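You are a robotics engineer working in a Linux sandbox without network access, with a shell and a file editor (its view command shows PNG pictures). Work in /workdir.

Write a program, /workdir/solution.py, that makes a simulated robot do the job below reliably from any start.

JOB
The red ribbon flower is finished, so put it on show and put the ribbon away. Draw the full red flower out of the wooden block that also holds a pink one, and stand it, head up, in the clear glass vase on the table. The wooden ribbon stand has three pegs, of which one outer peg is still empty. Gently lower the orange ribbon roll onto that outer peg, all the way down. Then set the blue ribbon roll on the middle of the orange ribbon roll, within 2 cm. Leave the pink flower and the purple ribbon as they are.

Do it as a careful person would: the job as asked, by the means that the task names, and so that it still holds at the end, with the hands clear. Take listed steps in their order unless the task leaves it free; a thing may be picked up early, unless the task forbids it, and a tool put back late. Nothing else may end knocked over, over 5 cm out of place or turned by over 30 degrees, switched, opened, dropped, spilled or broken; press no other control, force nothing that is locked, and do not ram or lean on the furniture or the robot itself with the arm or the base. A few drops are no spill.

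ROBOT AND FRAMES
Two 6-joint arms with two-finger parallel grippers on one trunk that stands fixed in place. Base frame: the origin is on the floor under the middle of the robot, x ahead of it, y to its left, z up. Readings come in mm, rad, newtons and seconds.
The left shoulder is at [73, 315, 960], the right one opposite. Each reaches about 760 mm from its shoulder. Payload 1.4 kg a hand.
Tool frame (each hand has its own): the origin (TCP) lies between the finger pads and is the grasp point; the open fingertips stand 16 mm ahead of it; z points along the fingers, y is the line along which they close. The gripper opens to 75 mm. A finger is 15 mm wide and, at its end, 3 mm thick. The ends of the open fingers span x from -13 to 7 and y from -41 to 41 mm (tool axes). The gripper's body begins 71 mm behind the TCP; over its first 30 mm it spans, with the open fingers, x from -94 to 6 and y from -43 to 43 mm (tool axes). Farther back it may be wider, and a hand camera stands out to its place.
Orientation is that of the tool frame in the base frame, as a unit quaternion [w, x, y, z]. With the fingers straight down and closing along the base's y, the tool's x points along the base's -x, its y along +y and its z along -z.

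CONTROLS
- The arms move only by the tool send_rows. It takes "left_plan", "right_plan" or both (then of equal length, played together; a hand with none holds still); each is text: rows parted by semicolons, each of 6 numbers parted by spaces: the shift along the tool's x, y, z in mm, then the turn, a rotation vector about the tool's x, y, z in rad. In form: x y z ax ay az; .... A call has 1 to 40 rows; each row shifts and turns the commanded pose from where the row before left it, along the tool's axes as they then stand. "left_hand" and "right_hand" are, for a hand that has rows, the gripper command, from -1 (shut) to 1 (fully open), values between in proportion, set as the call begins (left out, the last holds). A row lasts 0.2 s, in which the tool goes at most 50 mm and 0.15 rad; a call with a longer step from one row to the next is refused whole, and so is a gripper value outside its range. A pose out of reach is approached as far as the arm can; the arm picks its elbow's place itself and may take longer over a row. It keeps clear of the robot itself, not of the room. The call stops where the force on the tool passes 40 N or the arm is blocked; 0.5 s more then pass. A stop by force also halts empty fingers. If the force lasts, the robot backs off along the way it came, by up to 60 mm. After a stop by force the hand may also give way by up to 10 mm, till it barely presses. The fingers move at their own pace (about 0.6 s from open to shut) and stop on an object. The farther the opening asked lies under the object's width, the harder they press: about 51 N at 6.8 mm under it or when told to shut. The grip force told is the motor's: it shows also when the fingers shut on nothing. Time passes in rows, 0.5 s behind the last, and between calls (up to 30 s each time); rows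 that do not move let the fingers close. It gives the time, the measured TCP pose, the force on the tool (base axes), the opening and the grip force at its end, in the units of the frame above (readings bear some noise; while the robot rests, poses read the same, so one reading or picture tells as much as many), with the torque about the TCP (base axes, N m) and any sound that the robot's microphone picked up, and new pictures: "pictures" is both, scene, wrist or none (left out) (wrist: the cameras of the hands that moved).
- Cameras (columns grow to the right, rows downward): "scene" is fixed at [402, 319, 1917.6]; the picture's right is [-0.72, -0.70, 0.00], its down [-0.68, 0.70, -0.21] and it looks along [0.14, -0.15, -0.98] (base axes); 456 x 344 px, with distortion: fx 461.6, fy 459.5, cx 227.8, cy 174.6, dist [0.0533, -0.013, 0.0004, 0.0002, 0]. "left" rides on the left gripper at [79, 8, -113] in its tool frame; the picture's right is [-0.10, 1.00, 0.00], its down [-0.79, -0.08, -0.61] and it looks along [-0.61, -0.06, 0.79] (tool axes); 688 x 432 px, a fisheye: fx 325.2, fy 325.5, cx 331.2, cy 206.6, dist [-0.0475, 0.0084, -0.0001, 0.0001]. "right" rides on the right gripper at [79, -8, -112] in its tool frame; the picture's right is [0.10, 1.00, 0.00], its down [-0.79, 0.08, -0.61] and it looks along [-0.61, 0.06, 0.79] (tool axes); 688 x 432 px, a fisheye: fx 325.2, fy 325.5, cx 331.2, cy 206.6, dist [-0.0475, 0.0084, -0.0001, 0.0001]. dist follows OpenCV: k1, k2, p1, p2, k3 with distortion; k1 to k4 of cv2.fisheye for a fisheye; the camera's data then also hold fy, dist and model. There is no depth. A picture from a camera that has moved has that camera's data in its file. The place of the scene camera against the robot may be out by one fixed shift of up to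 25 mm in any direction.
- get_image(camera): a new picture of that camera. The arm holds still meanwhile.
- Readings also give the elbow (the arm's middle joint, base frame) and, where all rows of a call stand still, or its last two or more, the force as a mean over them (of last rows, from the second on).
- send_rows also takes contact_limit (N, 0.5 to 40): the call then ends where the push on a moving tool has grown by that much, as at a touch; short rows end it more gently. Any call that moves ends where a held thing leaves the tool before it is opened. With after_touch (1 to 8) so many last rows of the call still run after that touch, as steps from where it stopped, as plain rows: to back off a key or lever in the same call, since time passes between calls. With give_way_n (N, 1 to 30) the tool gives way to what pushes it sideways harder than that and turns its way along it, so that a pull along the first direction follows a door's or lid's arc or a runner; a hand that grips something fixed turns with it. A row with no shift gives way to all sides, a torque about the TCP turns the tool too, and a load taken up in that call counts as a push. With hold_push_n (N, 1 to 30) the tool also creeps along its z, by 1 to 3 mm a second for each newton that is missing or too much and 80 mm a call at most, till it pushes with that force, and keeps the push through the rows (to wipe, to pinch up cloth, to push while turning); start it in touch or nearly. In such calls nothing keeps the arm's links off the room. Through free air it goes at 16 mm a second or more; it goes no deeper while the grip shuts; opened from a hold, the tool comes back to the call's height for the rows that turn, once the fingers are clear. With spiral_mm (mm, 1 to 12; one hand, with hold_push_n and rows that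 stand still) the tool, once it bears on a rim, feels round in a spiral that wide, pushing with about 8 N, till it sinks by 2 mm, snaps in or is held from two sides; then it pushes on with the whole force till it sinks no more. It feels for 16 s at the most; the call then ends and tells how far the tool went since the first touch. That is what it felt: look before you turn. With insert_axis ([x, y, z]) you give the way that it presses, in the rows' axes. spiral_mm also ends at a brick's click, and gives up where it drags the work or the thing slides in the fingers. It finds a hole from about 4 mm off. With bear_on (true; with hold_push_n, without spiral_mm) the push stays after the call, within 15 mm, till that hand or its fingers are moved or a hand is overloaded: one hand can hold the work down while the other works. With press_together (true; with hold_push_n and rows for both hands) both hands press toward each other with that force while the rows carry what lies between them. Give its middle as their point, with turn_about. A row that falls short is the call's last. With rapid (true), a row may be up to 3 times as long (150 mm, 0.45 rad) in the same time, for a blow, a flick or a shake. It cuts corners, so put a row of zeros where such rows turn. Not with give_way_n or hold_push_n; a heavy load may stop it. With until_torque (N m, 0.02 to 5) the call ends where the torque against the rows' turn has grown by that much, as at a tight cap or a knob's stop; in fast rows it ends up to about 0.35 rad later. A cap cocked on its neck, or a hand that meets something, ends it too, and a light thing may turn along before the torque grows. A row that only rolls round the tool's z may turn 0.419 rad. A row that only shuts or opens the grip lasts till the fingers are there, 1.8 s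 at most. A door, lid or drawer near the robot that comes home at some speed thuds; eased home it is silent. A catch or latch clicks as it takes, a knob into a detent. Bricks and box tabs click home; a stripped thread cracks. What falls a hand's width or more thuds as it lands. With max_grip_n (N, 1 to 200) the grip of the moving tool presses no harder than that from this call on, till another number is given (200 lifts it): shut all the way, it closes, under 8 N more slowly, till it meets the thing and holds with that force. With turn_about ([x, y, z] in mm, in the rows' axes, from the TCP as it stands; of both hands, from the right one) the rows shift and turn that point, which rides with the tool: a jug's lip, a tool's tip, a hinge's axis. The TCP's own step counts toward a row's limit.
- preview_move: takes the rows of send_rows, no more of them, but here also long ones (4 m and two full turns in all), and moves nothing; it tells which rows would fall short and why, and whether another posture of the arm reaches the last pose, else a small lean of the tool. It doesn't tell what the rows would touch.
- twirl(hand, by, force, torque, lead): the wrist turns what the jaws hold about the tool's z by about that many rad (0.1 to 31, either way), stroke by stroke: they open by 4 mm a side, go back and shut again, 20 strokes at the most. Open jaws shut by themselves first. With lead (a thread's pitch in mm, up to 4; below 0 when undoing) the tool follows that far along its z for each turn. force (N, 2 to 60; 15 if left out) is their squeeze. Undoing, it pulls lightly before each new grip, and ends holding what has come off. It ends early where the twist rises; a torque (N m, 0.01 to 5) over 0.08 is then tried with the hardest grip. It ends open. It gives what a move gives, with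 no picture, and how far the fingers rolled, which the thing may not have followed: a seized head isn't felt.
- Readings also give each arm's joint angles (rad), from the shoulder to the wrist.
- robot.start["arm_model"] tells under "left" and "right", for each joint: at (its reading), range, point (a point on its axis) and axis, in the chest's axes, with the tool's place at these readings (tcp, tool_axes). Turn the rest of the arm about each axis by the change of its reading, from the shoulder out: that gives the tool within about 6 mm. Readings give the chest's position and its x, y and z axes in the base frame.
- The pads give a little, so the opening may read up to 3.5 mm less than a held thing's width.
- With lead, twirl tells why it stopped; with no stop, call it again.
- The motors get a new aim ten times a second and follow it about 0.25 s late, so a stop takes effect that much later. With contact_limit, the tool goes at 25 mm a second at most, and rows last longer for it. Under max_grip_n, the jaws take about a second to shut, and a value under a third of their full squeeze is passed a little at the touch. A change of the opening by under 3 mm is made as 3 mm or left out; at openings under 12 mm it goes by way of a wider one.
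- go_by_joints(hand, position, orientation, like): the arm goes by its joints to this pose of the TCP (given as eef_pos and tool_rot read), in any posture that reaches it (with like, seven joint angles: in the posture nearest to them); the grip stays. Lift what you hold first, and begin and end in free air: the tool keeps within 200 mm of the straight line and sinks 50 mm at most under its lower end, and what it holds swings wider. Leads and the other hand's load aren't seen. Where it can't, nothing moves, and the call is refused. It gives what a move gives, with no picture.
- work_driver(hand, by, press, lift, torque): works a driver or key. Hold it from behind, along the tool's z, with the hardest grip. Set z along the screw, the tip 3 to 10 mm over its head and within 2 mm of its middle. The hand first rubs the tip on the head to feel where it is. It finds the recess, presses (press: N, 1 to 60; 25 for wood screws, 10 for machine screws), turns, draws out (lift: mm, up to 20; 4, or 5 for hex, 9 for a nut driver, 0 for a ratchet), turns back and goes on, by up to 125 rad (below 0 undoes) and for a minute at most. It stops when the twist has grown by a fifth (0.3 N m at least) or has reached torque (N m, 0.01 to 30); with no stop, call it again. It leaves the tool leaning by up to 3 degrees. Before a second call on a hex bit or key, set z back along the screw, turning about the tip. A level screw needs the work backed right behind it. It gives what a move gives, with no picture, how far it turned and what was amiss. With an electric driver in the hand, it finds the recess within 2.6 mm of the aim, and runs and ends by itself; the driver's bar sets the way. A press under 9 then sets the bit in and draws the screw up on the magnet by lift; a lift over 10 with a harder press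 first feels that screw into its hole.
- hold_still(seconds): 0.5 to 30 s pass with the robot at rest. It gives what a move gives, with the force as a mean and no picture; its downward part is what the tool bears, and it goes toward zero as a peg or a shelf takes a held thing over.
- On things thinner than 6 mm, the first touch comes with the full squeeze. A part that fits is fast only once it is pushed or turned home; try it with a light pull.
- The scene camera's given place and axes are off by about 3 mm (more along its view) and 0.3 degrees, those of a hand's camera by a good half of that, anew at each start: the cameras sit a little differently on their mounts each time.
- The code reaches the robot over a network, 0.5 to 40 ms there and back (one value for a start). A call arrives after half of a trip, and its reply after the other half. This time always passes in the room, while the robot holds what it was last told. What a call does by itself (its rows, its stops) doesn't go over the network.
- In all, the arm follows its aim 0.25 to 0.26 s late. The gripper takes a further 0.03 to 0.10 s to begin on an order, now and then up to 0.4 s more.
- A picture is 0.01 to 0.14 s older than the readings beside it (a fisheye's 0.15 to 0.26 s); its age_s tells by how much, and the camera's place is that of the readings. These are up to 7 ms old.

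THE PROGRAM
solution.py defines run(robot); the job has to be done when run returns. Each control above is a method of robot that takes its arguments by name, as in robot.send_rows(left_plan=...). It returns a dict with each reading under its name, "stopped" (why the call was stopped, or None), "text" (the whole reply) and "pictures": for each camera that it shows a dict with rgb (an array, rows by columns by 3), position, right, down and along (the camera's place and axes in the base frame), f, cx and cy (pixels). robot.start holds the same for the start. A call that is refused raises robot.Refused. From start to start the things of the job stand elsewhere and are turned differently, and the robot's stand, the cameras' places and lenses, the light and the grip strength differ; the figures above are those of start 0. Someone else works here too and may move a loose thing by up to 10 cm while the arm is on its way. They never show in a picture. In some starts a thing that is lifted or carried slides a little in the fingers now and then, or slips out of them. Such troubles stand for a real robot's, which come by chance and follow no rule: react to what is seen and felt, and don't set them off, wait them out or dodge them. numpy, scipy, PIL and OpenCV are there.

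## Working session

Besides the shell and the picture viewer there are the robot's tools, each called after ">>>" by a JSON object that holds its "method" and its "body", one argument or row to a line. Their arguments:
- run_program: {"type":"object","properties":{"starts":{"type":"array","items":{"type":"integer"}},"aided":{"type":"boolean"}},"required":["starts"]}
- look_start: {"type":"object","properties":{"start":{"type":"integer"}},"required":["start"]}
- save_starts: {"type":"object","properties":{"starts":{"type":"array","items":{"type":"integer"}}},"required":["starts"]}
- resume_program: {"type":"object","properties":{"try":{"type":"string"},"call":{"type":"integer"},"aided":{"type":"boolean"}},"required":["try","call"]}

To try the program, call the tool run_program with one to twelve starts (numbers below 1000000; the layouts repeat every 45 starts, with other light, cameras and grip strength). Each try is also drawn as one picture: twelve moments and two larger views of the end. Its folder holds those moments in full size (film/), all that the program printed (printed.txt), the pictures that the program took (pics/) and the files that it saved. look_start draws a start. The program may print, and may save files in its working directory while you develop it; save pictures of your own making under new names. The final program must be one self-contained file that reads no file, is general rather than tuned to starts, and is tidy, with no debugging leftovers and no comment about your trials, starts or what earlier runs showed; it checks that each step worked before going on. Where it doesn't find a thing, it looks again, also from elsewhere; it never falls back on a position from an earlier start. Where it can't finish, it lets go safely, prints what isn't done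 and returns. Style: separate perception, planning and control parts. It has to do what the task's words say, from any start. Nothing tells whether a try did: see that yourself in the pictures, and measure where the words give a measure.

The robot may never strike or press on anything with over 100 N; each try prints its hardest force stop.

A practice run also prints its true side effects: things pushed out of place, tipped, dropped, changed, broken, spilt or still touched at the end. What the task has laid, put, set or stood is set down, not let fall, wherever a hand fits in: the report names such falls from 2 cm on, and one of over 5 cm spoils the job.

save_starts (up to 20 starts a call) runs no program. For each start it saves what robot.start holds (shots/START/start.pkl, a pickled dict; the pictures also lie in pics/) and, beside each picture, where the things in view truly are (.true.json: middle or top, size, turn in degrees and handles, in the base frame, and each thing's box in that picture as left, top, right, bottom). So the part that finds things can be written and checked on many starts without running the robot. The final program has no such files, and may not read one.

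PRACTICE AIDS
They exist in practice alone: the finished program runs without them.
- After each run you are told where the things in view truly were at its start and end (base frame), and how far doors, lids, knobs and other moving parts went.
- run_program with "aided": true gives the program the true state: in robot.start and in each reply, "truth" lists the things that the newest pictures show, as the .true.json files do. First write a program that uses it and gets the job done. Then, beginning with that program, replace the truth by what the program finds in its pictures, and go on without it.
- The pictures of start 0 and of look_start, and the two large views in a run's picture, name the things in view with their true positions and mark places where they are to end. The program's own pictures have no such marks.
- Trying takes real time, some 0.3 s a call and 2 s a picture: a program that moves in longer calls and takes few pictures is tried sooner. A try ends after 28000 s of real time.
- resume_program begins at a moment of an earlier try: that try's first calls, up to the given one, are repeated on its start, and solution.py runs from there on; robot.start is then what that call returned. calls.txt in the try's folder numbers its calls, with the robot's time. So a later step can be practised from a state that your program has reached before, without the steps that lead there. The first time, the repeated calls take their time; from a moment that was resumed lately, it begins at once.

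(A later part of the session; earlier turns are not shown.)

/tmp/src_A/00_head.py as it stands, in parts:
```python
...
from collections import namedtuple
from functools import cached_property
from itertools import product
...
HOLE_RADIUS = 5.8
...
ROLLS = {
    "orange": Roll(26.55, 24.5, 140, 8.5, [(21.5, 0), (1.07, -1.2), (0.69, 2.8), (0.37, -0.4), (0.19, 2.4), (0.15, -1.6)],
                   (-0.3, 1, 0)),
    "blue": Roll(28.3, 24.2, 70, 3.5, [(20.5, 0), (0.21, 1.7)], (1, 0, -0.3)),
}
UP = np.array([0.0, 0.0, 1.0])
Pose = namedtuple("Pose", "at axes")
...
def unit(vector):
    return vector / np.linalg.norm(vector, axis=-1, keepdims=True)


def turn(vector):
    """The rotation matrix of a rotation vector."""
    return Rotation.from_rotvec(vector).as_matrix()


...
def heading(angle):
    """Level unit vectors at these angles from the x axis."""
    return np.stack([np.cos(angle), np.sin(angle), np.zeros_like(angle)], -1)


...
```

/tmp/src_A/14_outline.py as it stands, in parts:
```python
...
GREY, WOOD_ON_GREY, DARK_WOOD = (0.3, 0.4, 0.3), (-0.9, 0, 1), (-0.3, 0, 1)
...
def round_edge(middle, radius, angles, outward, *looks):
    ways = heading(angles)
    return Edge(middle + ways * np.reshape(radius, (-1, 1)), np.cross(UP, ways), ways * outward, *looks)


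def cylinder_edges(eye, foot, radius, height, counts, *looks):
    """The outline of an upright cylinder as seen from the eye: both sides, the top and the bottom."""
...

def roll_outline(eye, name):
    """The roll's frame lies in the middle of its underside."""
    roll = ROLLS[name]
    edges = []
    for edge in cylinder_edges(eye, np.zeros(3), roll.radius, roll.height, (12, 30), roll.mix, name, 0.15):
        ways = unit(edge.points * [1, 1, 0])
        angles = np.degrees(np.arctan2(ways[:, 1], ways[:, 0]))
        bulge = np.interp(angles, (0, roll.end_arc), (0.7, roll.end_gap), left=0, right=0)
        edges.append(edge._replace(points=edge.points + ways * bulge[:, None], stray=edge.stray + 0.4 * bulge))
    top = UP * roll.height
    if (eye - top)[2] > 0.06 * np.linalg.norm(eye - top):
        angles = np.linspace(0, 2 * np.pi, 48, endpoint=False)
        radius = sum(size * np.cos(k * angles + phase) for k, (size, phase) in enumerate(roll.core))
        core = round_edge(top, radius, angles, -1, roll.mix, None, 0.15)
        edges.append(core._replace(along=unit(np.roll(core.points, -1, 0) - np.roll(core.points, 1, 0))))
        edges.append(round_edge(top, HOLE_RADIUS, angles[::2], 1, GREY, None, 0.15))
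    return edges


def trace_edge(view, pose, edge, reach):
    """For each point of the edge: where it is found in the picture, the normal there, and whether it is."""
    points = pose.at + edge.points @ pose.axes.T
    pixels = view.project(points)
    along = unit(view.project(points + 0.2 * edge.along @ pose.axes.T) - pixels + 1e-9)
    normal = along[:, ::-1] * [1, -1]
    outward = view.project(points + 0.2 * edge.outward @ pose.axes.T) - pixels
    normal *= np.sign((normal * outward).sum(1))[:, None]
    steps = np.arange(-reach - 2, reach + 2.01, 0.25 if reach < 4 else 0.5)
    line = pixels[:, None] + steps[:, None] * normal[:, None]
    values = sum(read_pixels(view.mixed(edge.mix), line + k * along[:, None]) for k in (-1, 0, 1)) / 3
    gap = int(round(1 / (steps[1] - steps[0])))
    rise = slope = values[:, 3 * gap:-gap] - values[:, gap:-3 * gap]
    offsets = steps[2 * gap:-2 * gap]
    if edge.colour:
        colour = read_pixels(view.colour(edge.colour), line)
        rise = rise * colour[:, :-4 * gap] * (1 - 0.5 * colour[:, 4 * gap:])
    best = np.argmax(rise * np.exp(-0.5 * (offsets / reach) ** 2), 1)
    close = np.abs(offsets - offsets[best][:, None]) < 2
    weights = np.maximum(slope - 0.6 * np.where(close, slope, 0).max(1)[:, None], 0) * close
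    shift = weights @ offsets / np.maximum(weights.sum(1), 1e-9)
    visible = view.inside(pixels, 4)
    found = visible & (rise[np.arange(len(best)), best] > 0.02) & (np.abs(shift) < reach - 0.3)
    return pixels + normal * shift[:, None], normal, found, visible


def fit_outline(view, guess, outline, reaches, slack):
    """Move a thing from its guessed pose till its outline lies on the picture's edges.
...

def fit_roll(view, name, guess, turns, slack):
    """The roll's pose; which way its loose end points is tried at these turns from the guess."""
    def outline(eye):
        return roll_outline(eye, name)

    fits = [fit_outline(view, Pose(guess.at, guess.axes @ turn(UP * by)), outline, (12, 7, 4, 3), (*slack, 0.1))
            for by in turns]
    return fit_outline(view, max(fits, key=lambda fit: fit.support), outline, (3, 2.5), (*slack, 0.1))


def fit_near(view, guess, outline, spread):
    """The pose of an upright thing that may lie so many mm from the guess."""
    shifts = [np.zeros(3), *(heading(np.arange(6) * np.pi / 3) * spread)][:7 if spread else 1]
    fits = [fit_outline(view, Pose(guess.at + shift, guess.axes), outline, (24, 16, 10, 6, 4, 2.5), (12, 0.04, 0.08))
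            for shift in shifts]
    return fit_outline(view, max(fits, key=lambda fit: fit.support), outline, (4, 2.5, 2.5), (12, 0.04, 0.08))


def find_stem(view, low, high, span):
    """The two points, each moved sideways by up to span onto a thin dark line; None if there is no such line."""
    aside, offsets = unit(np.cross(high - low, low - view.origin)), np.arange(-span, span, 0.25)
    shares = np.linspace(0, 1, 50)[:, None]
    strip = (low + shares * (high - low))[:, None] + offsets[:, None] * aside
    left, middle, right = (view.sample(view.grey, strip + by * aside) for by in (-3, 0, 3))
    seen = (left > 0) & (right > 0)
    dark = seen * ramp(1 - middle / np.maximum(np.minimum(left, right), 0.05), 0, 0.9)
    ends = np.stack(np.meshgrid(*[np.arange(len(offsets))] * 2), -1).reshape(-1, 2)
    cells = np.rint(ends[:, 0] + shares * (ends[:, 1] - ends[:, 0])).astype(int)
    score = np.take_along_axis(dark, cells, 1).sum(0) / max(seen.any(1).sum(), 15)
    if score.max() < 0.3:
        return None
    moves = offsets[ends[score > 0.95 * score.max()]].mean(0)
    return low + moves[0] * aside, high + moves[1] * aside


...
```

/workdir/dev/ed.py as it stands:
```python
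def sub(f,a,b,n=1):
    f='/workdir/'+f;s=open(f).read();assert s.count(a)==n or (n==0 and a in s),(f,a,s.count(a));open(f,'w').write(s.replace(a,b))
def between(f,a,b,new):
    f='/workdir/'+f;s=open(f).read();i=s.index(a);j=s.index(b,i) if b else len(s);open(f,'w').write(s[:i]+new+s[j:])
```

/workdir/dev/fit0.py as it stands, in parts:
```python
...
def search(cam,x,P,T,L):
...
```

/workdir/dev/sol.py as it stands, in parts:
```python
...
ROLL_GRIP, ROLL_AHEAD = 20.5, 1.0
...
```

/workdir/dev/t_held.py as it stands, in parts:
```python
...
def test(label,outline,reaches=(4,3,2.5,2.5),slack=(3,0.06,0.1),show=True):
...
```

```bash
cd /workdir && cat src/30_control.py
```

```text
# ----------------------------------------------------------------------------
# Control: one arm, its gripper and its camera
# ----------------------------------------------------------------------------

ROWS_PER_CALL = 36
STILL_ROW = "0 0 0 0 0 0"
TRAVEL, CAREFUL, SLOW = 36.0, 14.0, 5.0
HOP_HEIGHT = 20.0

# How the joints' offsets spread: they mostly go together so that the tool turns but hardly shifts.
OFFSET_MODES = np.radians([[0, 1.9, -2.55, 2.5, 0, 0], [0.55, 0, 0, 0, -1.15, 0], [0, 0, 0, 0, 0, 2.0]])
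OFFSET_SPREAD = OFFSET_MODES.T @ OFFSET_MODES + np.eye(6) * np.radians(0.35) ** 2


class Hand:
    """An arm.  Its soft joints trail the commanded pose, and the true tool lies a little off the read one."""

    def __init__(self, robot, side):
        self.robot, self.side, self.reply = robot, side, robot.start
        self.arm, self.spread = Arm(SHOULDERS[side], np.zeros(6)), OFFSET_SPREAD
        self.command = self._read_pose()
        self.opening, self.load = FULL_OPENING, NO_LOAD

    def _read_pose(self):
        w, x, y, z = self.reply[self.side + "_tool_rot"]
        return Pose(np.array(self.reply[self.side + "_eef_pos"], float), Rotation.from_quat([x, y, z, w]).as_matrix())

    @property
    def pose(self):
        return with_offsets(self.arm, self._read_pose(), self.arm.offsets)

    @property
    def aim(self):
        return with_offsets(self.arm, self.command, self.arm.offsets)

    @property
    def lag(self):
        """How far the tool stands over its commanded height."""
        return self.pose.at[2] - self.aim.at[2]

    @property
    def width(self):
        return self.reply[self.side + "_gripper_width"]

    def _row(self, pose):
        """The row that brings the command to this pose, rounded as the robot rounds it."""
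        step = relative(with_offsets(self.arm, pose, -self.arm.offsets), self.command)
        shift, by = np.round(step.at, 1), np.round(turn_vector(step.axes), 3)
        self.command = carried(Pose(shift, turn(by)), self.command)
        return " ".join(f"{value:.3f}" for value in (*shift, *by))

    def _send(self, poses, still, **options):
        rows, commands = [], [self.command]
        for pose in poses:
            rows.append(self._row(pose))
            commands.append(self.command)
        self.reply = self.robot.send_rows(**{self.side + "_plan": ";".join(rows + [STILL_ROW] * still)}, **options)
        read, out_of_reach = self._read_pose(), "out of reach" in self.reply["text"]
        if out_of_reach:
            self.command = read
        elif self.reply["stopped"]:
            on_the_way = [Pose(*pose) for ends in zip(commands, commands[1:]) for pose in zip(*straight(*ends, 0.5))]
            self.command = min(commands + on_the_way, key=lambda command: np.linalg.norm(command.at - read.at))
        return not (self.reply["stopped"] or out_of_reach)

    def follow(self, path, **options):
        """Command these poses, a row each; False if the arm stopped short."""
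        poses = [Pose(*pose) for pose in zip(*path)]
        return all(self._send(poses[first:first + ROWS_PER_CALL], first + ROWS_PER_CALL >= len(poses), **options)
                   for first in range(0, len(poses), ROWS_PER_CALL))

    def nudge(self, shift, by=np.zeros(3), step=CAREFUL, **options):
        """Shift and turn the command, in the base's axes."""
        return self.follow(straight(self.aim, Pose(self.aim.at + shift, turn(by) @ self.aim.axes), step), **options)

    def hop(self, shift, by):
        """Nudge by way of a loop from above, which leaves the joints' friction the same each time."""
        start, axes = self.aim, turn(by) @ self.aim.axes
        top = start.at + shift + UP * HOP_HEIGHT
        aside = top + heading(bearing(self.arm, top) + 0.75 * np.pi) * 12
        corners = [start] + [Pose(at, axes) for at in (at_height(start.at, top[2]), aside, top, start.at + shift)]
        return self.follow(joined(straight(*ends, step) for ends, step in zip(zip(corners, corners[1:]), (7, 5, 4, 3))))

    def settle(self, goal, tolerance, **options):
        """Lead the command on till the tool itself is at the goal; its height may be out by twice as much."""
        for gain in (1, 0.9, 0.7, 0.7, 0.6, 0.6, 0.5, 0.5, 0.5):
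            shift, by = goal.at - self.pose.at, turn_vector(goal.axes @ self.pose.axes.T)
            if np.linalg.norm(shift * [1, 1, 0.5]) < tolerance and np.linalg.norm(by) < 0.015 * tolerance:
                return True
            if not self.nudge(gain * shift, gain * by, **options):
                break
        return False

    def grip(self, opening, force=200):
        self.opening = opening
        self._send([], 5, max_grip_n=force, **{self.side + "_hand": 2 * opening / FULL_OPENING - 1})

    def look(self):
        """A new picture, with its camera where it truly is."""
        view = View(self.robot.get_image(camera=self.side)["pictures"][self.side])
        view.origin, view.axes = carried(relative(Pose(view.origin, view.axes), self._read_pose()), self.pose)
        return view

    def level(self, view, seen, doubt):
        """Learn the joints' offsets from a thing that stands upright on the table; the view and the thing follow.

        doubt tells how far the picture may be out in the thing's lean.
        """
        before, read = self.pose, self._read_pose()

        def misses(change):
            thing = carried(relative(seen, before), with_offsets(self.arm, read, self.arm.offsets + change))
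            return np.r_[thing.axes[:2, 2] / doubt, (thing.at[2] - TABLE_Z) / 3]

        miss, spread = misses(0), self.spread + 0.02 * OFFSET_SPREAD
        slopes = np.stack([misses(step) - miss for step in np.eye(6) * 1e-4], 1) * 1e4
        gain = spread @ slopes.T @ np.linalg.inv(slopes @ spread @ slopes.T + np.eye(3))
        self.arm.offsets[:] -= gain @ miss
        self.spread = spread - gain @ slopes @ spread
        view.origin, view.axes = carried(relative(Pose(view.origin, view.axes), before), self.pose)
        return carried(relative(seen, before), self.pose)
```

```bash
cd /workdir && cat src/40_job.py
```

```text
# ----------------------------------------------------------------------------
# The job: what is known of the table, and the ways across it
# ----------------------------------------------------------------------------

PARKED = {side: Pose(np.array([230.0, 480.0 * sign, 1020.0]), tool_axes(sign * np.pi / 4, 0))
          for side, sign in (("left", 1), ("right", -1))}
CLEAR_OF_TABLE = 990.0
LOOKOUTS = [("right", (480, -300)), ("right", (480, -50)), ("left", (480, 130)), ("left", (500, 380))]


def shifted(place, by):
    return Pose(place.at + by, place.axes) if isinstance(place, Pose) else place + by


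class Table:
    """Both arms and the places of the things."""

    def __init__(self, robot):
        self.robot = robot
        self.hands = {side: Hand(robot, side) for side in SHOULDERS}
        self.things, self.moved_by_robot = {}, set()
        self.scene_shift = None

    def clear_view(self):
        for hand in self.hands.values():
            hand.nudge(UP * max(CLEAR_OF_TABLE - hand.aim.at[2], 0), step=TRAVEL)
            hand.follow(sweep(hand.arm, hand.aim, PARKED[hand.side], TRAVEL))

    def travel(self, hand, goal, without=()):
        for _ in range(3):
            path = route(hand.arm, hand.aim, goal, obstacles(self.things, without), TRAVEL, hand.opening, hand.load)
            if hand.follow(path):
                return
            if hand.reply["stopped"]:
                raise Trouble(f"the {hand.side} arm was stopped on its way")
        raise Trouble(f"the {hand.side} arm does not get there")

    def park(self, but=None):
        for side, hand in self.hands.items():
            if hand is not but and np.linalg.norm(hand.aim.at - PARKED[side].at) > 30:
                self.travel(hand, PARKED[side])

    def look_at(self, hand, target, distance, dips, azimuth):
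        self.travel(hand, plan_look(hand.arm, target, distance, dips, azimuth, obstacles(self.things), hand.load))
        return hand.look()

    def scene(self):
        self.park()
        view = View(self.robot.get_image(camera="scene")["pictures"]["scene"])
        if self.scene_shift is not None:
            view.origin = view.origin + self.scene_shift
        return view

    def look_round(self, *needed):
        """Find these things afresh: with the scene camera, else with the hands' cameras from above."""
        missing = set(needed)
        for lookout in [None, None] + LOOKOUTS:
            if lookout is None:
                view = self.scene()
            else:
                hand, target = self.hands[lookout[0]], at_height(lookout[1], TABLE_Z)
                self.park(but=hand)
                view = self.look_at(hand, target, 380, (65, 55, 45), bearing(hand.arm, target))
            for name, place in survey(view).items():
                if name not in self.moved_by_robot and (lookout is None or name in missing):
                    self.things[name] = place
                    missing.discard(name)
            if not missing:
                return
        raise Trouble("cannot find: " + ", ".join(sorted(missing)))

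    def measured(self, name, pose):
        """Note a pose that a hand's camera showed; the first one tells how far the scene camera is out."""
        by = at_height(pose.at - self.things[name].at, 0)
        if self.scene_shift is None and np.linalg.norm(by) < 40:
            self.scene_shift = by
            self.things.update({other: shifted(place, by) for other, place in self.things.items()})
        self.things[name] = Pose(at_height(pose.at, TABLE_Z), turn(UP * np.arctan2(*pose.axes[1::-1, 0])))

    def take(self, hand, name, load):
        hand.load = load
        self.moved_by_robot.add(name)
        del self.things[name]


# ----------------------------------------------------------------------------
# The job: the flower
# ----------------------------------------------------------------------------

def locate_stem(table, hand):
    """Two points of the red flower's stem, found over the block's hole: from afar, then from near the way in."""
    things = table.things
    for distance, dips, share, spread in ((290, (17, 22, 28, 35), 0.5, 22), (205, (9, 13, 18, 24, 32), 0.2, 0)):
        target = things["red"] + share * (things["block"].at - things["red"]) + UP * BLOCK_HEIGHT
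        view = table.look_at(hand, target, distance, dips, plan_stem_grip(hand.arm, things).azimuth)
        block = fit_near(view, things["block"], block_outline, spread)
        if block.support < 0.5:
            block = fit_near(view, things["block"], block_outline, 12)
        if block.support < 0.5:
            raise Trouble("the block is not where it was")
        block = hand.level(view, block)
        to_hole = block.axes[:, 0] * HOLE_PITCH * np.sign(block.axes[:, 0] @ (things["red"] - things["pink"]))
        hole = block.at + to_hole
        stem = find_stem(view, hole + UP * (BLOCK_HEIGHT + 5), hole + UP * STEM_LENGTH, 13)
        if stem is None:
            raise Trouble("the red flower's stem is not seen")
        table.measured("block", block)
        things.update(red=at_height(stem[1], TABLE_Z), pink=at_height(block.at - to_hole, TABLE_Z))
    return stem


def holds_flower(hand):
    ends = (hand.pose.at + hand.pose.axes @ [down, 0, STEM_AHEAD] for down in (15, 70))
    return hand.width > 0.3 and find_stem(hand.look(), *ends, 8) is not None


def draw_flower(table, hand):
    """Take the stem so that it comes upright in its hole, and draw it out; returns the tool's tilt."""
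    low, high = locate_stem(table, hand)
    lean = unit(high - low)
    plan = plan_stem_grip(hand.arm, table.things)

    def approach(share):
        in_hole = low - (high - low) * 20 / (high - low)[2]
        point = at_height(in_hole, TABLE_Z + FOOT_HEIGHT + STEM_GRIP)
        return station(point, plan.azimuth, plan.tilt, STEM_AHEAD + STEM_APPROACH * share, 0, plan.swerve * share)

    hand.grip(STEM_OPENING)
    table.travel(hand, approach(1))
    try:
        hand.settle(approach(1), 4)
        for share, tolerance in ((0.45, 2.5), (0.15, 1.5), (0, 1.2), (-0.14, 1.5), (-0.26, 1.5)):
            view = hand.look()
            stem = find_stem(view, low, high, 24)
            if stem is None:
                raise Trouble("the red flower's stem is not where it was")
            hand.level(view, Pose(low, turn(np.cross(lean, unit(stem[1] - stem[0])))))
            low, high = find_stem(view, low, high, 24) or stem
            hand.settle(approach(share), tolerance)
            if share <= 0:
                hand.grip(0)
                if holds_flower(hand):
                    break
                hand.grip(STEM_OPENING)
        else:
            raise Trouble("the fingers do not meet the stem")
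        hand.nudge(UP * (STEM_DRAW + 10), step=SLOW)
        if not holds_flower(hand):
            raise Trouble("the fingers lost the stem")
    except Trouble:
        hand.grip(STEM_OPENING)
        hand.nudge(approach(1).at - approach(0).at)
        raise
    table.take(hand, "red", flower_load())
    return plan.tilt


def locate_rim(table, hand, tilt):
    """The middle of the vase's rim, seen from above."""
    for attempt in range(3):
        if attempt:
            table.look_round("vase")
        guess = table.things["vase"]
        azimuth = plan_vase_entry(hand.arm, tilt, table.things).azimuth
        view = table.look_at(hand, guess + UP * VASE_HEIGHT, 240, (45, 40, 35, 30), azimuth)
        found = find_vase(view, guess, 130)
        rim = fit_near(view, Pose((guess if found is None else found) + UP * VASE_HEIGHT, np.eye(3)), rim_outline, 8)
        if rim.support > 0.5:
            table.things["vase"] = at_height(hand.level(view, rim, 0.7).at, TABLE_Z)
            return table.things["vase"] + UP * VASE_HEIGHT
    raise Trouble("the vase is not seen")


def stand_flower(table, hand, tilt):
    """Lower the flower, leaning away from the hand, till it stands on the vase's floor."""
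    rim = locate_rim(table, hand, tilt)
    plan = plan_vase_entry(hand.arm, tilt, table.things)

    def entry(up):
        return station(rim, plan.azimuth, tilt, -VASE_AHEAD - 0.12 * up, up)

    table.travel(hand, entry(VASE_HOVER))
    hand.settle(entry(VASE_HOVER), 5)
    if not holds_flower(hand):
        raise Trouble("the flower has slipped out of the fingers")
    for _ in range(3):
        if hand.nudge(entry(24).at - hand.pose.at, step=SLOW, contact_limit=9):
            break
    seen = find_glass(hand.look(), rim) if hand.pose.at[2] < rim[2] + 40 else None
    if seen is None:
        hand.nudge(entry(VASE_HOVER + 8).at - hand.pose.at)
        raise Trouble("the vase is not seen round the stem")
    ahead = heading(plan.azimuth)
    rim = seen - 0.6 * ahead * (ahead @ (seen - rim))
    hand.settle(entry(14), 3, step=SLOW)
    for _ in range(3):
        if hand.pose.at[2] > rim[2] + 3:
            hand.nudge(0.8 * (entry(1).at - hand.pose.at), step=2)
    hand.grip(20)
    hand.load = NO_LOAD
    hand.nudge(UP * 16 - hand.pose.axes[:, 2] * 70)
    table.things["red"] = table.things["vase"] + ahead * 55


def show_flower(table):
    table.look_round("red", "pink", "block", "vase")
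    hand = table.hands[plan_flower(table.things)]
    table.park(but=hand)
    tilt = draw_flower(table, hand)
    stand_flower(table, hand, tilt - VASE_LEAN)
    head = find_head(table.scene(), "red", table.things["vase"], 150)
    if head is None or level_distance(head, table.things["vase"]) > 95:
        raise Trouble("the flower is not seen standing in the vase")
    table.things["red"] = head
    table.moved_by_robot.add("vase")


# ----------------------------------------------------------------------------
# The job: the rolls
# ----------------------------------------------------------------------------

ROLL_FORCE = 20
ALL_ROUND = np.radians(np.arange(0, 360, 40))
# Where the hole is tried, in mm ahead and to the left of where it is seen, when the roll comes to rest on the peg.
PEG_SEARCH = [(0, 0), (0, 0), (1.3, 0), (-1.3, 0), (0, 1.3), (0, -1.3), (2.6, 0), (-2.6, 0)]


def rolls_under(name):
    return 1 if name == "blue" else 0


def see_stand(table, hand, view, name, spread):
    """The stand's pose in this view, or None."""
    stand = fit_near(view, table.things["stand"], lambda eye: stand_outline(eye, rolls_under(name)), spread)
    if stand.support < 0.35:
        return None
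    stand = hand.level(view, stand)
    table.measured("stand", stand)
    return stand


def locate_stand(table, hand, name, tilt):
    for attempt in range(3):
        if attempt:
            table.look_round("stand")
        azimuth = plan_threading(hand.arm, tilt, name, table.things).azimuth
        view = table.look_at(hand, peg_foot(table.things["stand"], -0.6) + UP * 25, 270, (38, 32, 26), azimuth)
        if see_stand(table, hand, view, name, 20):
            return
    raise Trouble("the ribbon stand is not seen")


def see_roll(table, hand, view, name, guess=None):
    """The pose of the roll that lies on the table."""
    roll = guess and fit_roll(view, name, guess, (0,), (6, 0.04))
    if not roll or roll.support < 0.55:
        at = find_roll(view, name, near=table.things[name], span=160)
        roll = at is not None and fit_roll(view, name, Pose(at, np.eye(3)), ALL_ROUND, (8, 0.04))
    if not roll or roll.support < 0.45:
        raise Trouble(f"the {name} roll is not where it was")
    roll = hand.level(view, roll, 0.6)
    table.things[name] = at_height(roll.at, TABLE_Z)
    return roll


def pick_roll(table, hand, name, tilt):
    """Take the roll by its sides and lift it; returns its pose in the tool's frame."""
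    azimuth = plan_roll_grip(hand.arm, tilt, name, table.things).azimuth
    hand.grip(FULL_OPENING)
    roll = see_roll(table, hand, table.look_at(hand, table.things[name] + UP * 12, 220, (42, 35, 28), azimuth), name)
    for _ in range(4):
        planned_for = roll.at
        azimuth = plan_roll_grip(hand.arm, tilt, name, table.things, roll).azimuth
        table.travel(hand, station(roll.at + UP * ROLL_GRIP, azimuth, tilt, 15, 55))
        for back, up, tolerance in ((5, 30, 3), (ROLL_AHEAD, 10, 2), (ROLL_AHEAD, 0, 1.3)):
            roll = see_roll(table, hand, hand.look(), name, roll)
            if level_distance(roll.at, planned_for) > 20:
                break
            hand.settle(station(roll.at + UP * ROLL_GRIP, azimuth, tilt, back, up), tolerance, step=8)
        else:
            break
    else:
        raise Trouble(f"the {name} roll does not stay in place")
    held = relative(roll, hand.pose)
    hand.grip(0, ROLL_FORCE)
    if holds_roll(hand, name):
        hand.nudge(UP * 55, step=8)
    if not holds_roll(hand, name):
        hand.grip(FULL_OPENING)
        raise Trouble(f"the fingers missed the {name} roll")
    table.take(hand, name, roll_load(tilt))
    return see_held_roll(hand, hand.look(), name, Pose(held.at * [1, 0, 1], held.axes), (0, -0.3, 0.3))


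def holds_roll(hand, name):
    return abs(hand.width - 2 * ROLLS[name].radius) < 7


def see_held_roll(hand, view, name, held, turns=(0,)):
    if not holds_roll(hand, name):
        raise Trouble(f"the {name} roll has slipped out of the fingers")
    roll = fit_roll(view, name, carried(held, hand.pose), turns, (3, 0.06))
    if roll.support < 0.4:
        raise Trouble(f"the {name} roll is not seen well in the fingers")
    return relative(roll, hand.pose)


class Threading:
    """Brings a held roll down its peg, steered by pictures that show both."""

    def __init__(self, table, hand, name, held):
        self.table, self.hand, self.name, self.held = table, hand, name, held
        self.stand = table.things["stand"]
        self.rest = STAND_HEIGHT + rolls_under(name) * ROLLS["orange"].height

    def measure(self, spread=0):
        """Look; False if the stand is not seen."""
        view = self.hand.look()
        stand = see_stand(self.table, self.hand, view, self.name, spread)
        self.held = see_held_roll(self.hand, view, self.name, self.held)
        self.stand = stand or self.stand
        return stand is not None

    @property
    def height(self):
        """Of the roll's underside over the table."""
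        return relative(carried(self.held, self.hand.pose), self.stand).at[2]

    def errors(self, offset=(0, 0)):
        """The level shift and the turn that bring the roll's hole in line with the peg."""
        roll, left = carried(self.held, self.hand.pose), self.hand.pose.axes[:, 1]
        on_axis = peg_foot(self.stand) + self.stand.axes[:, 2] * (self.height - STAND_HEIGHT)
        shift = on_axis - roll.at + offset[0] * np.cross(left, UP) + offset[1] * left
        return at_height(shift, 0), np.cross(roll.axes[:, 2], self.stand.axes[:, 2])

    def come_over_peg(self, tilt):
        for _ in range(3):
            azimuth = plan_threading(self.hand.arm, tilt, self.name, self.table.things).azimuth
            axes = tool_axes(azimuth, tilt)
            axes = turn(np.cross(axes @ self.held.axes[:, 2], UP)) @ axes
            top = at_height(peg_foot(self.table.things["stand"]), TABLE_Z + PEG_TOP + HOVER)
            self.table.travel(self.hand, Pose(top - axes @ self.held.at, axes))
            if self.measure(12):
                return
            locate_stand(self.table, self.hand, self.name, tilt)
        raise Trouble("the peg is not seen under the roll")

    def line_up(self, offset):
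        """Bring the roll to just over the peg's top, with its hole in line."""
        for attempt in range(8):
            gap, (shift, by) = self.height - PEG_TOP, self.errors(offset)
            askew = np.linalg.norm(by) > 0.025
            if np.linalg.norm(shift) < 0.55 + 0.1 * attempt and 2 < gap < 10 and not (askew and attempt < 3):
                return
            self.hand.hop(0.9 * shift + UP * (6 - gap), by * 0.8 * askew)
            self.measure()

    def slide_down(self, offset):
        """Lower the roll along the peg till it rests; False if it is held up on the way, as the tool's lag tells."""
        free_lag = self.hand.lag
        for _ in range(30):
            before, (shift, by), pressed = self.height, self.errors(offset), self.hand.lag - free_lag
            left = before - self.rest
            if left < 0.8 or (left < 4 and pressed > 4):
                return True
            if pressed > 9:
                break
            down = min(left - 3, 6 if before > PEG_TOP - 4 else 12) if left > 6 else min(left + 0.5, 3)
            self.hand.nudge(0.5 * shift - UP * down, by * 0.5 * (np.linalg.norm(by) > 0.035), 3)
            self.measure()
            if before - self.height > 0.75 * down:
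                free_lag = max(free_lag, self.hand.lag)
        return False

    def lift_off(self):
        self.hand.nudge(UP * (PEG_TOP + HOVER + 12 - self.height), step=8)

    def run(self, tilt):
        self.come_over_peg(tilt)
        try:
            for offset in PEG_SEARCH:
                self.line_up(offset)
                if self.slide_down(offset):
                    return carried(self.held, self.hand.pose)
                self.lift_off()
                self.measure(8)
        except Trouble:
            self.lift_off()
            raise
        raise Trouble(f"the {self.name} roll does not go down the peg")


def put_roll_away(table, name):
    table.look_round(name, "stand")
    side, tilt = plan_roll(name, table.things)
    hand = table.hands[side]
    table.park(but=hand)
    locate_stand(table, hand, name, tilt)
    threading = Threading(table, hand, name, pick_roll(table, hand, name, tilt))
    roll = threading.run(tilt)
    hand.grip(FULL_OPENING)
    hand.load = NO_LOAD
    hand.nudge(UP * 25 - hand.pose.axes[:, 2] * 45)
    view = hand.look()
    stand = see_stand(table, hand, view, name, 0) or threading.stand
    seen = fit_roll(view, name, roll, (0,), (6, 0.04))
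    if seen.support < 0.35 or np.linalg.norm(relative(seen, stand).at - [-PEG_PITCH, 0, threading.rest]) > 7:
        raise Trouble(f"the {name} roll is not seen resting on the peg")


def run(robot):
    table = Table(robot)
    table.clear_view()
    for step in (show_flower, lambda table: put_roll_away(table, "orange"), lambda table: put_roll_away(table, "blue")):
        try:
            step(table)
        except Trouble as trouble:
            print(trouble)
            return
    table.park()
```

```bash
cd /workdir && cat dev/ed.py dev/hooks.py dev/devsol.py dev/build.sh dev/wrap.py dev/lg.sh; echo ------; cat dev/fake.py; echo -----; cat dev/t_held.py dev/mk_held.py; ls dev; ls
```

```text
def sub(f,a,b,n=1):
    f='/workdir/'+f;s=open(f).read();assert s.count(a)==n or (n==0 and a in s),(f,a,s.count(a));open(f,'w').write(s.replace(a,b))
def between(f,a,b,new):
    f='/workdir/'+f;s=open(f).read();i=s.index(a);j=s.index(b,i) if b else len(s);open(f,'w').write(s[:i]+new+s[j:])
import sol,numpy as np,traceback
from wrap import Logged
np.set_printoptions(precision=1,suppress=True,linewidth=200)
def install(say):
    D=np.degrees
    def show(x):
        if isinstance(x,sol.Fit): return 'at %s lean %s yaw %.0f sup %.2f'%(x.at,D(x.axes[:2,2]),D(np.arctan2(*x.axes[1::-1,0])),x.support)
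        if isinstance(x,sol.Pose): return '%s yaw %.0f'%(x.at,D(np.arctan2(*x.axes[1::-1,0])))
        if isinstance(x,dict): return ' '.join(k+show(v) for k,v in x.items())
        return str(x)
    def wrap(o,n,pre=False):
        f=getattr(o,n)
        def g(*a,**k):
            if pre: say('==',n,*[x for x in a if isinstance(x,(str,tuple)) and not isinstance(x,sol.Pose)])
            r=f(*a,**k)
            if not pre: say(n,show(r))
            return r
        setattr(o,n,g)
    for n in 'survey fit_near fit_roll find_stem find_glass plan_flower plan_roll'.split(): wrap(sol,n)
    for n in 'draw_flower locate_rim stand_flower locate_stand pick_roll'.split(): wrap(sol,n,True)
    for n in 'come_over_peg line_up slide_down lift_off'.split(): wrap(sol.Threading,n,True)
    m=sol.Threading.measure
    def measure(s,*a):
        r=m(s,*a);sh,by=s.errors();say('M h %.1f'%(s.height-sol.PEG_TOP),'shift',sh[:2],'by',D(by)[:2],'lag',s.hand.pose.at-s.hand.aim.at,'held',s.held.at);return r
    sol.Threading.measure=measure
    ti=sol.Trouble.__init__
    def init(s,*a): say('TROUBLE',*a);Exception.__init__(s,*a)
    sol.Trouble.__init__=init
def run(robot):
    r=Logged(robot);install(r.say);sol.run(r)
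import sys; sys.path.insert(0,'/workdir/dev')
import hooks
def run(robot): hooks.run(robot)
#!/bin/bash
cd /workdir && cat src/[0-9]*.py > dev/sol.py
import pickle,numpy as np
class Logged:
    def __init__(s,robot):
        s._r=robot;s.start=robot.start;s.Refused=robot.Refused;s.f=open('calls.log','w');s.p=open('calls.pkl','wb');s.n=0;pickle.dump(('start',{},s.start),s.p)
    def say(s,*a): print('   >',*a,file=s.f,flush=True)
    def __getattr__(s,name):
        def call(**k):
            r=getattr(s._r,name)(**k);s.n+=1;pickle.dump((name,k,r),s.p);s.p.flush();s.last=r
            h='left' if 'left_plan' in k or k.get('hand')=='left' else 'right'
            extra=[l[:260] for l in r['text'].split('\n') if l and not l.startswith(('left_','right_','time','chest','truth','left joints','right joints'))]
            if name=='get_image': print(s.n,'IMG',k['camera'],file=s.f,flush=True)
            else: print(s.n,h[0],len(k.get(h+'_plan','').split(';')),r.get(h+'_eef_pos'),'Fz',r.get(h+'_mean force',r.get(h+'_wrist_force'))[2],'w',r.get(h+'_gripper_width'),'t',r.get('time'),extra or '',file=s.f,flush=True)
            return r
        return call
def load(d):
    out=[];f=open(d+'/calls.pkl','rb')
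    while True:
        try: out.append(pickle.load(f))
        except (EOFError,pickle.UnpicklingError): return out
#!/bin/bash
# lg.sh run from_pattern nlines [skip]
sed -n "/$2/,\$p" /workdir/runs/$1/calls.log | grep -v -e IMG | tail -n +${4:-1} | head -$3 | cut -c1-${W:-140}
------
"""kinematic stand-in with perfect perception"""
import sys,time; sys.path.insert(0,'/workdir/dev')
import sol
from sol import *
from truth import layout
import pickle
np.set_printoptions(precision=1,suppress=True,linewidth=200)
START=pickle.load(open('/workdir/shots/0/start.pkl','rb'))
class V: origin=np.zeros(3);axes=np.eye(3)
class Fake:
    Refused=ValueError
    def __init__(s,seed,jiggle=False):
        T=layout(seed%45);T['stand']=Pose(T['stand'],turn(UP*np.pi/2));T['block']=Pose(T['block'],np.eye(3));s.T=T
        rng=np.random.default_rng(seed)
        if jiggle:
            for _ in range(50):
                n=rng.choice(['vase','orange','blue']);p=T[n]+heading(rng.uniform(0,6.28))*rng.uniform(40,100)
                ok=p[0]>T['stand'].at[0]-195+45
                for pr in obstacles(T,[n]):
                    if np.linalg.norm(np.maximum(np.abs((p-pr.pose.at)@pr.pose.axes[:,:2])-pr.half,0))-pr.radius<38+20 and pr.low==0: ok=False
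                if ok: T[n]=p;s.moved=n;break
        s.start=dict(START);s.r=dict(START);s.r['stopped']=None;s.rows=0;s.worst=[];s.held={};s.open={'left':75,'right':75};s.label=''
    def pose(s,h):
        w,x,y,z=s.r[h+'_tool_rot'];return Pose(np.array(s.r[h+'_eef_pos'],float),Rotation.from_quat([x,y,z,w]).as_matrix())
    def send_rows(s,**k):
        h='left' if 'left_plan' in k else 'right';p=s.pose(h);s.r=dict(s.r,text='')
        if h+'_hand' in k:
            o=(k[h+'_hand']+1)/2*75;s.open[h]=o
            if h in s.held and o>5:
                n,rel=s.held.pop(h);q=carried(rel,p)
                if n=='red': s.T[n]=s.T['vase']+unit(at_height(p.axes[:,2],0))*55
                else: s.T.pop(n,None)
            elif o==0:
                n=min(('red','orange','blue'),key=lambda n:level_distance(s.T[n],p.at) if n in s.T else 1e9)
                s.held[h]=n,relative(Pose(s.T.pop(n),np.eye(3)),p);s.open[h]={'red':1,'orange':54,'blue':55}[n]
            s.r[h+'_gripper_width']=s.open[h]
        for row in k[h+'_plan'].split(';'):
            v=np.array(row.split(),float);s.rows+=1
            assert np.linalg.norm(v[:3])<=50 and np.linalg.norm(v[3:])<=0.15,v
            q=Pose(p.at+p.axes@v[:3],p.axes@turn(v[3:]));one=Pose(q.at[None],q.axes[None])
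            T={n:x for n,x in s.T.items() if not(n in('red','orange','blue') and level_distance(x,q.at)<60) and not (n=='vase' and level_distance(x,q.at)<80 and 'red' not in s.T or n=='vase' and level_distance(x,q.at)<80 and level_distance(x,s.T['red'])<70)}
            g,l=room(h,one,obstacles(T,['peg'] if level_distance(peg_foot(s.T['stand']),q.at)<50 else []),s.open[h])
            s.worst.append((g[0],l[0],s.label))
            if l[0]<-9 and s.rows>1: s.r['text']='out of reach';s.oor=s.label;break
            p=q
        x,y,z,w=Rotation.from_matrix(p.axes).as_quat();s.r[h+'_eef_pos']=p.at;s.r[h+'_tool_rot']=[w,x,y,z];return s.r
    def get_image(s,camera): return {'pictures':{camera:None}}
def go(seed,jiggle):
    f=Fake(seed,jiggle);msgs=[]
    sol.View=lambda p:V();sol.survey=lambda v:dict(f.T)
    def fn(v,g,o,sp):
        if o is sol.rim_outline: return Fit(f.T['vase']+UP*VASE_HEIGHT,np.eye(3),1)
        return Fit(*f.T['block' if o is sol.block_outline else 'stand'],1)
    sol.fit_near=fn;sol.find_glass=lambda v,r:r;sol.find_stem=lambda v,a,b,sp:(a,b);sol.find_vase=lambda *a:f.T['vase'];sol.find_head=lambda v,n,*a:f.T.get(n)
    sol.find_roll=lambda v,n,*a,**k:f.T.get(n);sol.fit_roll=lambda v,n,g,*a:Fit(g.at,g.axes,1)
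    sol.print=lambda *a:msgs.append(' '.join(map(str,a)))
    def ti(s,*a): msgs.append('T:'+f.label+':'+a[0]);Exception.__init__(s,*a)
    sol.Trouble.__init__=ti
    go.f=f;t=time.time();sol.run(f)
    g=min(f.worst);l=min(f.worst[30:] or f.worst,key=lambda w:w[1])
    return '%3d %-6s rows %d cpu %.0f gap %.0f %s leeway %.0f %s %s'%(seed,getattr(f,'moved',''),f.rows,time.time()-t,g[0],g[2],l[1],l[2],msgs or ''),g[0]<3 or l[1]<0 or bool(msgs)
def label(o,n):
    fn=getattr(o,n)
    def g(*a,**k):
        old=go.f.label;go.f.label=old+'/'+n[:9]
        try: return fn(*a,**k)
        finally: go.f.label=old
    setattr(o,n,g)
for n in 'draw_flower stand_flower locate_stand pick_roll'.split(): label(sol,n)
for n in 'travel park'.split(): label(sol.Table,n)
label(sol.Threading,'run')
def job(a): return go(*a)
if __name__=='__main__':
    from multiprocessing import Pool
    seeds=eval(sys.argv[1]);j=len(sys.argv)>2
    for txt,bad in Pool(2).imap(job,[(s,j) for s in seeds]):
        if bad or len(seeds)<6: print(txt,flush=True)
-----
import sys; sys.path.insert(0,'/workdir/dev')
from util import *
D=pickle.load(open('/workdir/dev/held.pkl','rb'))
for d in D:
    d['v']=v=View(d['pic']);v.origin,v.axes=d['cam']
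def test(label,outline,reaches=(4,3,2.5,2.5),slack=(3,0.06,0.1),show=True):
    G={}
    for d in D:
        f=fit_outline(d['v'],Pose(*d['guess']),lambda e:outline(e,d['name']),reaches,slack);left=d['P'][1][:,1]
        G.setdefault((d['name'],d['run']),[]).append(np.r_[(f.at+f.axes[:,2]*12.3-d['true'])@np.c_[np.cross(left,UP),left,UP],f.support])
    for name in ROLLS:
        m=np.array([np.mean(g,0) for k,g in G.items() if k[0]==name]);s=np.array([np.std(g,0) for k,g in G.items() if k[0]==name])
        print('%-10s'%label,name[0],'mean',m.mean(0),'sd',m[:,:3].std(0),'in',s[:,0].mean().round(2),' '.join('%.1f'%x for x in m[:,0]) if show else '')
import sys,os; sys.path.insert(0,'/workdir/dev')
from ov import *
def mk(run):
    C,cases=held_cases(run);out=[]
    for name in ROLLS:
        cs=[c for c in cases if c[1]==name and c[4]>-45];cs=[cs[i] for i in sorted(set(np.linspace(0,len(cs)-1,6).astype(int)))] if cs else []
        for c in cs:
            T=C[c[0]][2]['truth'];roll=[t for t in T if t['name']=='ribbon roll' and t['centre'][2]>815]
            if not roll or not [t for t in T if t['name']=='ribbon stand']: continue
            v,P,f,r=refit(C,c);t=max(roll,key=lambda t:t['centre'][2])
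            out.append(dict(run=run,name=name,n=c[0],pic=C[c[0]][2]['pictures'][C[c[0]][1]['camera']],cam=(v.origin,v.axes),P=tuple(P),guess=(r.at,r.axes),true=np.array(t['centre']),sup=f.support))
    return out
if __name__=='__main__':
    from multiprocessing import Pool
    D=pickle.load(open('/workdir/dev/held.pkl','rb')) if os.path.exists('/workdir/dev/held.pkl') else []
    D+=sum(Pool(2).map(mk,sys.argv[1:]),[]);pickle.dump(D,open('/workdir/dev/held.pkl','wb'));print(len(D))
__pycache__
base.py
bias.py
bias2.py
build.sh
calib_roll.py
crop.py
devsol.py
e1.py
e2.py
ed.py
fake.py
fit0.py
fit1.py
fits.pkl
fr.py
g1.py
held.pkl
hooks.py
j0.py
j1.py
j2.py
j3.py
j4.py
j5.py
je.pkl
je.py
kin0.py
lg.sh
mk_held.py
mm.py
mont.py
o1.py
o2.py
ov.py
q.py
q2.py
q3.py
q4.py
r1.py
show.sh
sol.py
t_held.py
t_plan.py
t_rim.py
t_rim2.py
t_rim3.py
t_roll.py
t_scene.py
t_stand.py
t_stand2.py
t_tw.py
tr.py
truth.py
util.py
wrap.py
x_hop.py
dev
pics
runs
shots
solution.py
src
start0
view
```

```bash
cd /workdir && cat > /tmp/e.py <<'EOF'
import sys; sys.path.insert(0,'/workdir/dev')
from ed import *
f='src/14_outline.py'
between(f,'def roll_outline(','def trace_edge','''def roll_outline(eye, name, lifted):
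    """The roll's frame lies in the middle of its underside.  Once it is lifted, its outer winding sags."""
    roll = ROLLS[name]
    edges = []
    for edge in cylinder_edges(eye, np.zeros(3), roll.radius, roll.height, (12, 30), roll.mix, name, 0.15):
        ways = unit(edge.points * [1, 1, 0])
        angles = np.degrees(np.arctan2(ways[:, 1], ways[:, 0]))
        bulge = np.interp(angles, (0, roll.end_arc), (0.7, roll.end_gap), left=0, right=0)
        stray = np.where(bulge > 0, 1.5, 0.5) if lifted else edge.stray
        edges.append(edge._replace(points=edge.points + ways * bulge[:, None], stray=stray + 0.4 * bulge))
    top = UP * roll.height
    if (eye - top)[2] > 0.06 * np.linalg.norm(eye - top):
        angles = np.linspace(0, 2 * np.pi, 48, endpoint=False)
        radius = sum(size * np.cos(k * angles + phase) for k, (size, phase) in enumerate(roll.core))
        core = round_edge(top, radius, angles, -1, roll.mix, None, 0.1)
        edges.append(core._replace(along=unit(np.roll(core.points, -1, 0) - np.roll(core.points, 1, 0))))
        edges.append(round_edge(top, HOLE_RADIUS, angles[::2], 1, GREY, None, 0.1))
    return edges


''')
between(f,'def fit_roll(','def fit_near','''def best_fit(view, guesses, outline, reaches, slack):
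    """The fit from the guess that does best, made good from there."""
    best = max((fit_outline(view, guess, outline, reaches, slack) for guess in guesses), key=lambda fit: fit.support)
    return fit_outline(view, best, outline, (3, 2.5, 2.5), slack)


def fit_roll(view, name, guess, turns):
    """The pose of a roll that lies; which way its loose end points is tried at these turns from the guess."""
    guesses = [Pose(guess.at, guess.axes @ turn(UP * by)) for by in turns]
    return best_fit(view, guesses, partial(roll_outline, name=name, lifted=False), (12, 7, 4, 3), (7, 0.04, 0.1))


def fit_held_roll(view, name, guess, pinch):
    """The pose of a roll in the fingers; it may have slid down or swung about the line of their pinch."""
    outline, slack = partial(roll_outline, name=name, lifted=True), (3, 0.06, 0.1)
    fit = fit_outline(view, guess, outline, (4, 3, 2.5, 2.5), slack)
    if fit.support > 0.62:
        return fit
    middle = guess.axes[:, 2] * ROLL_GRIP
    guesses = [Pose(guess.at + middle - turn(pinch * swing) @ middle - UP * down, turn(pinch * swing) @ guess.axes @ turn(UP * by))
               for down, swing, by in product((0, 6, 12), (0, -0.25, 0.25), (0, -0.3, 0.3))]
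    return max(fit, best_fit(view, guesses, outline, (10, 6, 4, 3), slack), key=lambda each: each.support)


''')
between(f,'def fit_near(','def find_stem','''def fit_near(view, guess, outline, spread):
    """The pose of an upright thing that may lie so many mm from the guess."""
    shifts = [np.zeros(3), *(heading(np.arange(6) * np.pi / 3) * spread)][:7 if spread else 1]
    guesses = [Pose(guess.at + shift, guess.axes) for shift in shifts]
    return best_fit(view, guesses, outline, (24, 16, 10, 6, 4, 2.5), (12, 0.04, 0.08))


''')
sub('src/00_head.py','from functools import cached_property','from functools import cached_property, partial')
EOF
python3 /tmp/e.py; dev/build.sh; cat dev/util.py dev/ov.py; cat > /tmp/t.py <<'EOF'
import sys; sys.path.insert(0,'/workdir/dev')
from t_held import *
test('lifted',lambda e,n:roll_outline(e,n,True))
test('lying',lambda e,n:roll_outline(e,n,False))
EOF
OMP_NUM_THREADS=1 python3 /tmp/t.py
```

```text
import sol,pickle,sys,time,glob
from sol import *
from base import pose,CAL
np.set_printoptions(precision=2,suppress=True,linewidth=170)
def hview(r,h='right',C=None):
    v=View(r['pictures'][h]);p,R=pose(r,h);D=R@(CAL[h] if C is None else C)@R.T;v.axes=D@v.axes;v.origin=p+D@(v.origin-p);return v
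def draw(v,items,crop=None,zoom=1):
    im=np.clip(v.rgb[...,::-1]*255,0,255).astype(np.uint8);im=cv2.resize(im,None,fx=zoom,fy=zoom,interpolation=cv2.INTER_CUBIC)
    for fit,outline in items:
        for e in outline((v.origin-fit.at)@fit.axes):
            t,n,ok,vis=trace_edge(v,fit,e,2.5);u=v.project(fit.at+e.points@fit.axes.T)
            for a,b,o in zip(u,t,ok):
                if abs(a).max()<2000: cv2.circle(im,tuple(np.int32(((a+.5)*zoom-.5)*16)),int(8*zoom**.7),(0,255,0) if o and np.linalg.norm(a-b)<1 else (0,255,255) if o else (255,0,255),-1,shift=4)
    if crop is not None:
        c=np.int32(v.project(crop[0])*zoom);w=int(crop[1]*zoom/2);im=cv2.copyMakeBorder(im,2*w,2*w,2*w,2*w,0);im=im[c[1]+w:c[1]+3*w,c[0]+w:c[0]+3*w]
        if im.shape[:2]!=(2*w,2*w): im=np.zeros((2*w,2*w,3),np.uint8)
    return np.ascontiguousarray(im[::-1,::-1])
def mont(ims,cols,out='/workdir/view/a.png'):
    ims=list(ims)
    while len(ims)%cols: ims.append(ims[0]*0)
    cv2.imwrite(out,np.vstack([np.hstack(ims[i:i+cols]) for i in range(0,len(ims),cols)]))
def lean(f): return np.degrees(f.axes[:2,2])
"""overlay of the logged roll fit"""
import sys,re; sys.path.insert(0,'/workdir/dev')
from util import *
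from wrap import load
from fr import rp
from t_plan import things
def held_cases(run):
    C=load('/workdir/runs/'+run);n=0;out=[];name=None
    for l in open(f'/workdir/runs/{run}/calls.log'):
        if l[0].isdigit(): n=int(l.split()[0])
        if '== pick_roll' in l: name=l.split()[-1]
        if 'fit_roll' in l: yaw=float(re.search(r'yaw (\S+)',l)[1])
        if ' M h' in l:
            held=np.array(re.search(r'held \[(.*?)\]',l)[1].split(),float);out.append((n,name,held,yaw,float(l.split()[3])))
    return C,out
def refit(C,case):
    n,name,held,yaw,h=case;cam=C[n][1]['camera'];v=View(C[n][2]['pictures'][cam]);P=rp(C[n-1][2],cam)
    st=[t for t in C[n][2]['truth'] if t['name']=='ribbon stand'][0]
    S=Pose(at_height(st['centre'],TABLE_Z),turn(UP*np.radians(st['yaw']+180)))
    f=fit_near(v,S,lambda e:stand_outline(e,rolls_under(name)),12)
    v.origin,v.axes=carried(relative(Pose(v.origin,v.axes),f),S);P=carried(relative(P,f),S);f=Fit(*S,f.support)
    r=fit_roll(v,name,Pose(P.at+P.axes@held,turn(UP*np.radians(yaw))),(0,),(3,0.06))
    return v,P,f,r
if __name__=='__main__':
    ims=[]
    for run,ks in eval(sys.argv[1]):
        C,cases=held_cases(run)
        for k in ks:
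            v,P,f,r=refit(C,cases[k]);name=cases[k][1]
            print(run,cases[k][0],name,'roll',r.at,lean(r),r.support,'stand',f.support,[t['centre'] for t in C[cases[k][0]][2]['truth'] if t['name']=='ribbon roll' and t['centre'][2]>800])
            ims.append(draw(v,[(r,lambda e:roll_outline(e,name)),(f,lambda e:stand_outline(e,rolls_under(name)))],(r.at+UP*0,220),3))
    mont(ims,2)
lifted     o mean [-0.03  0.07 -0.24  0.69] sd [0.46 0.24 0.32] in 0.4 -0.1 0.3 -0.5 -0.3 -0.2 -0.9 0.2 0.4 -0.7 0.7 0.7 -0.4 -0.2 0.4 -0.1
lifted     b mean [0.17 0.03 0.29 0.83] sd [0.32 0.36 0.25] in 0.36 0.2 0.2 -0.4 -0.2 -0.2 0.5 0.6 0.1 0.4 0.4
lying      o mean [-0.24  0.07 -0.18  0.64] sd [0.73 0.27 0.36] in 0.43 -0.3 0.0 -0.8 -0.2 -0.1 -1.5 0.1 0.2 -1.9 0.8 0.6 -0.8 -0.1 0.5 0.1
lying      b mean [-0.05 -0.01  0.37  0.76] sd [0.35 0.35 0.26] in 0.38 -0.1 -0.1 -0.9 -0.2 -0.1 0.2 0.3 -0.2 0.1 0.4
```

```bash
cd /workdir && ls runs | tail -15 | tr '\n' ' '; cat > dev/slides.py <<'EOF'
import sys,re
for run in sys.argv[1:]:
    seq=None;last=None
    for l in open(f'/workdir/runs/{run}/calls.log'):
        if ' M h' in l:
            h=float(l.split()[3]);lag=float(re.search(r'lag \[(.*?)\]',l)[1].split()[2]);last=h,lag
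            if seq is not None: seq.append(last)
        elif '==' in l or 'TROUBLE' in l or 'survey' in l:
            if seq: print(run,' '.join('%.0f/%.0f'%(h,g-seq[0][1]) for h,g in seq[:7]),'...',len(seq),'%.0f'%seq[-1][0])
            seq=[last] if 'slide_down' in l else None
    if seq: print(run,' '.join('%.0f/%.0f'%(h,g-seq[0][1]) for h,g in seq[:7]),'...',len(seq),'%.0f'%seq[-1][0])
EOF
python3 dev/slides.py $(ls runs | tail -12)
```

```text
020_start3 020_start5 021_start3 022_start60 022_start61 022_start62 022_start63 022_start64 022_start65 022_start66 022_start67 022_start68 022_start69 022_start70 022_start71 022_start60 6/0 0/0 -6/0 -17/1 -29/1 -42/0 -53/1 ... 10 -78
022_start60 6/0 2/1 -7/-1 -17/0 -30/-1 -41/1 -50/0 ... 11 -53
022_start61 6/0 -1/0 -6/0 -18/1 -30/1 -43/0 -54/1 ... 10 -78
022_start61 7/0 -1/-2 -6/-1 -18/-1 -31/-1 -43/-1 -50/-1 ... 11 -53
022_start62 6/0 0/-0 -6/0 -17/1 -30/-0 -42/-0 -53/0 ... 10 -78
022_start62 6/0 -0/-0 -6/0 -18/-0 -29/1 -42/0 -51/-0 ... 10 -53
022_start63 5/0 -0/-0 -6/1 -19/-0 -30/1 -42/1 -52/2 ... 10 -78
022_start64 5/0 -0/1 -7/-0 -18/0 -29/1 -42/1 -53/2 ... 10 -78
022_start64 8/0 -1/-1 -6/-0 -17/1 -30/0 -40/2 -48/4 ... 12 -53
022_start66 6/0 0/0 -6/1 -18/0 -31/0 -43/0 -54/0 ... 10 -78
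022_start66 7/0 0/-1 -6/-1 -18/-1 -30/0 -43/-1 -50/-1 ... 12 -53
022_start67 6/0 -0/0 -6/-0 -19/-1 -31/-1 -42/0 -54/-0 ... 10 -78
022_start67 6/0 -2/-1 -7/-1 -20/-2 -30/1 -42/0 -52/-0 ... 8 -53
022_start68 6/0 0/-0 -5/1 -17/0 -28/1 -42/-0 -53/0 ... 10 -78
022_start68 6/0 -1/-1 -6/-0 -16/2 -31/-1 -41/0 -52/-0 ... 10 -52
022_start69 9/0 1/-1 1/4 1/10 ... 4 1
022_start69 6/0 1/0 1/6 1/12 ... 4 1
022_start69 5/0 1/2 1/8 1/14 ... 4 1
022_start69 6/0 2/2 1/7 1/13 ... 4 1
022_start69 4/0 2/4 1/9 1/15 ... 4 1
022_start69 8/0 1/-1 1/5 1/11 ... 4 1
022_start69 9/0 3/-0 1/4 1/10 ... 4 1
022_start69 6/0 -1/-1 -4/2 -12/-1 -24/-0 -35/1 -46/2 ... 11 -78
022_start69 6/0 1/1 1/7 1/13 ... 4 1
022_start69 7/0 2/0 -3/1 -11/1 -23/0 -35/-1 -46/-0 ... 13 -53
022_start70 7/0 -1/-0 -12/-7 -20/-0 ... 4 -20
```

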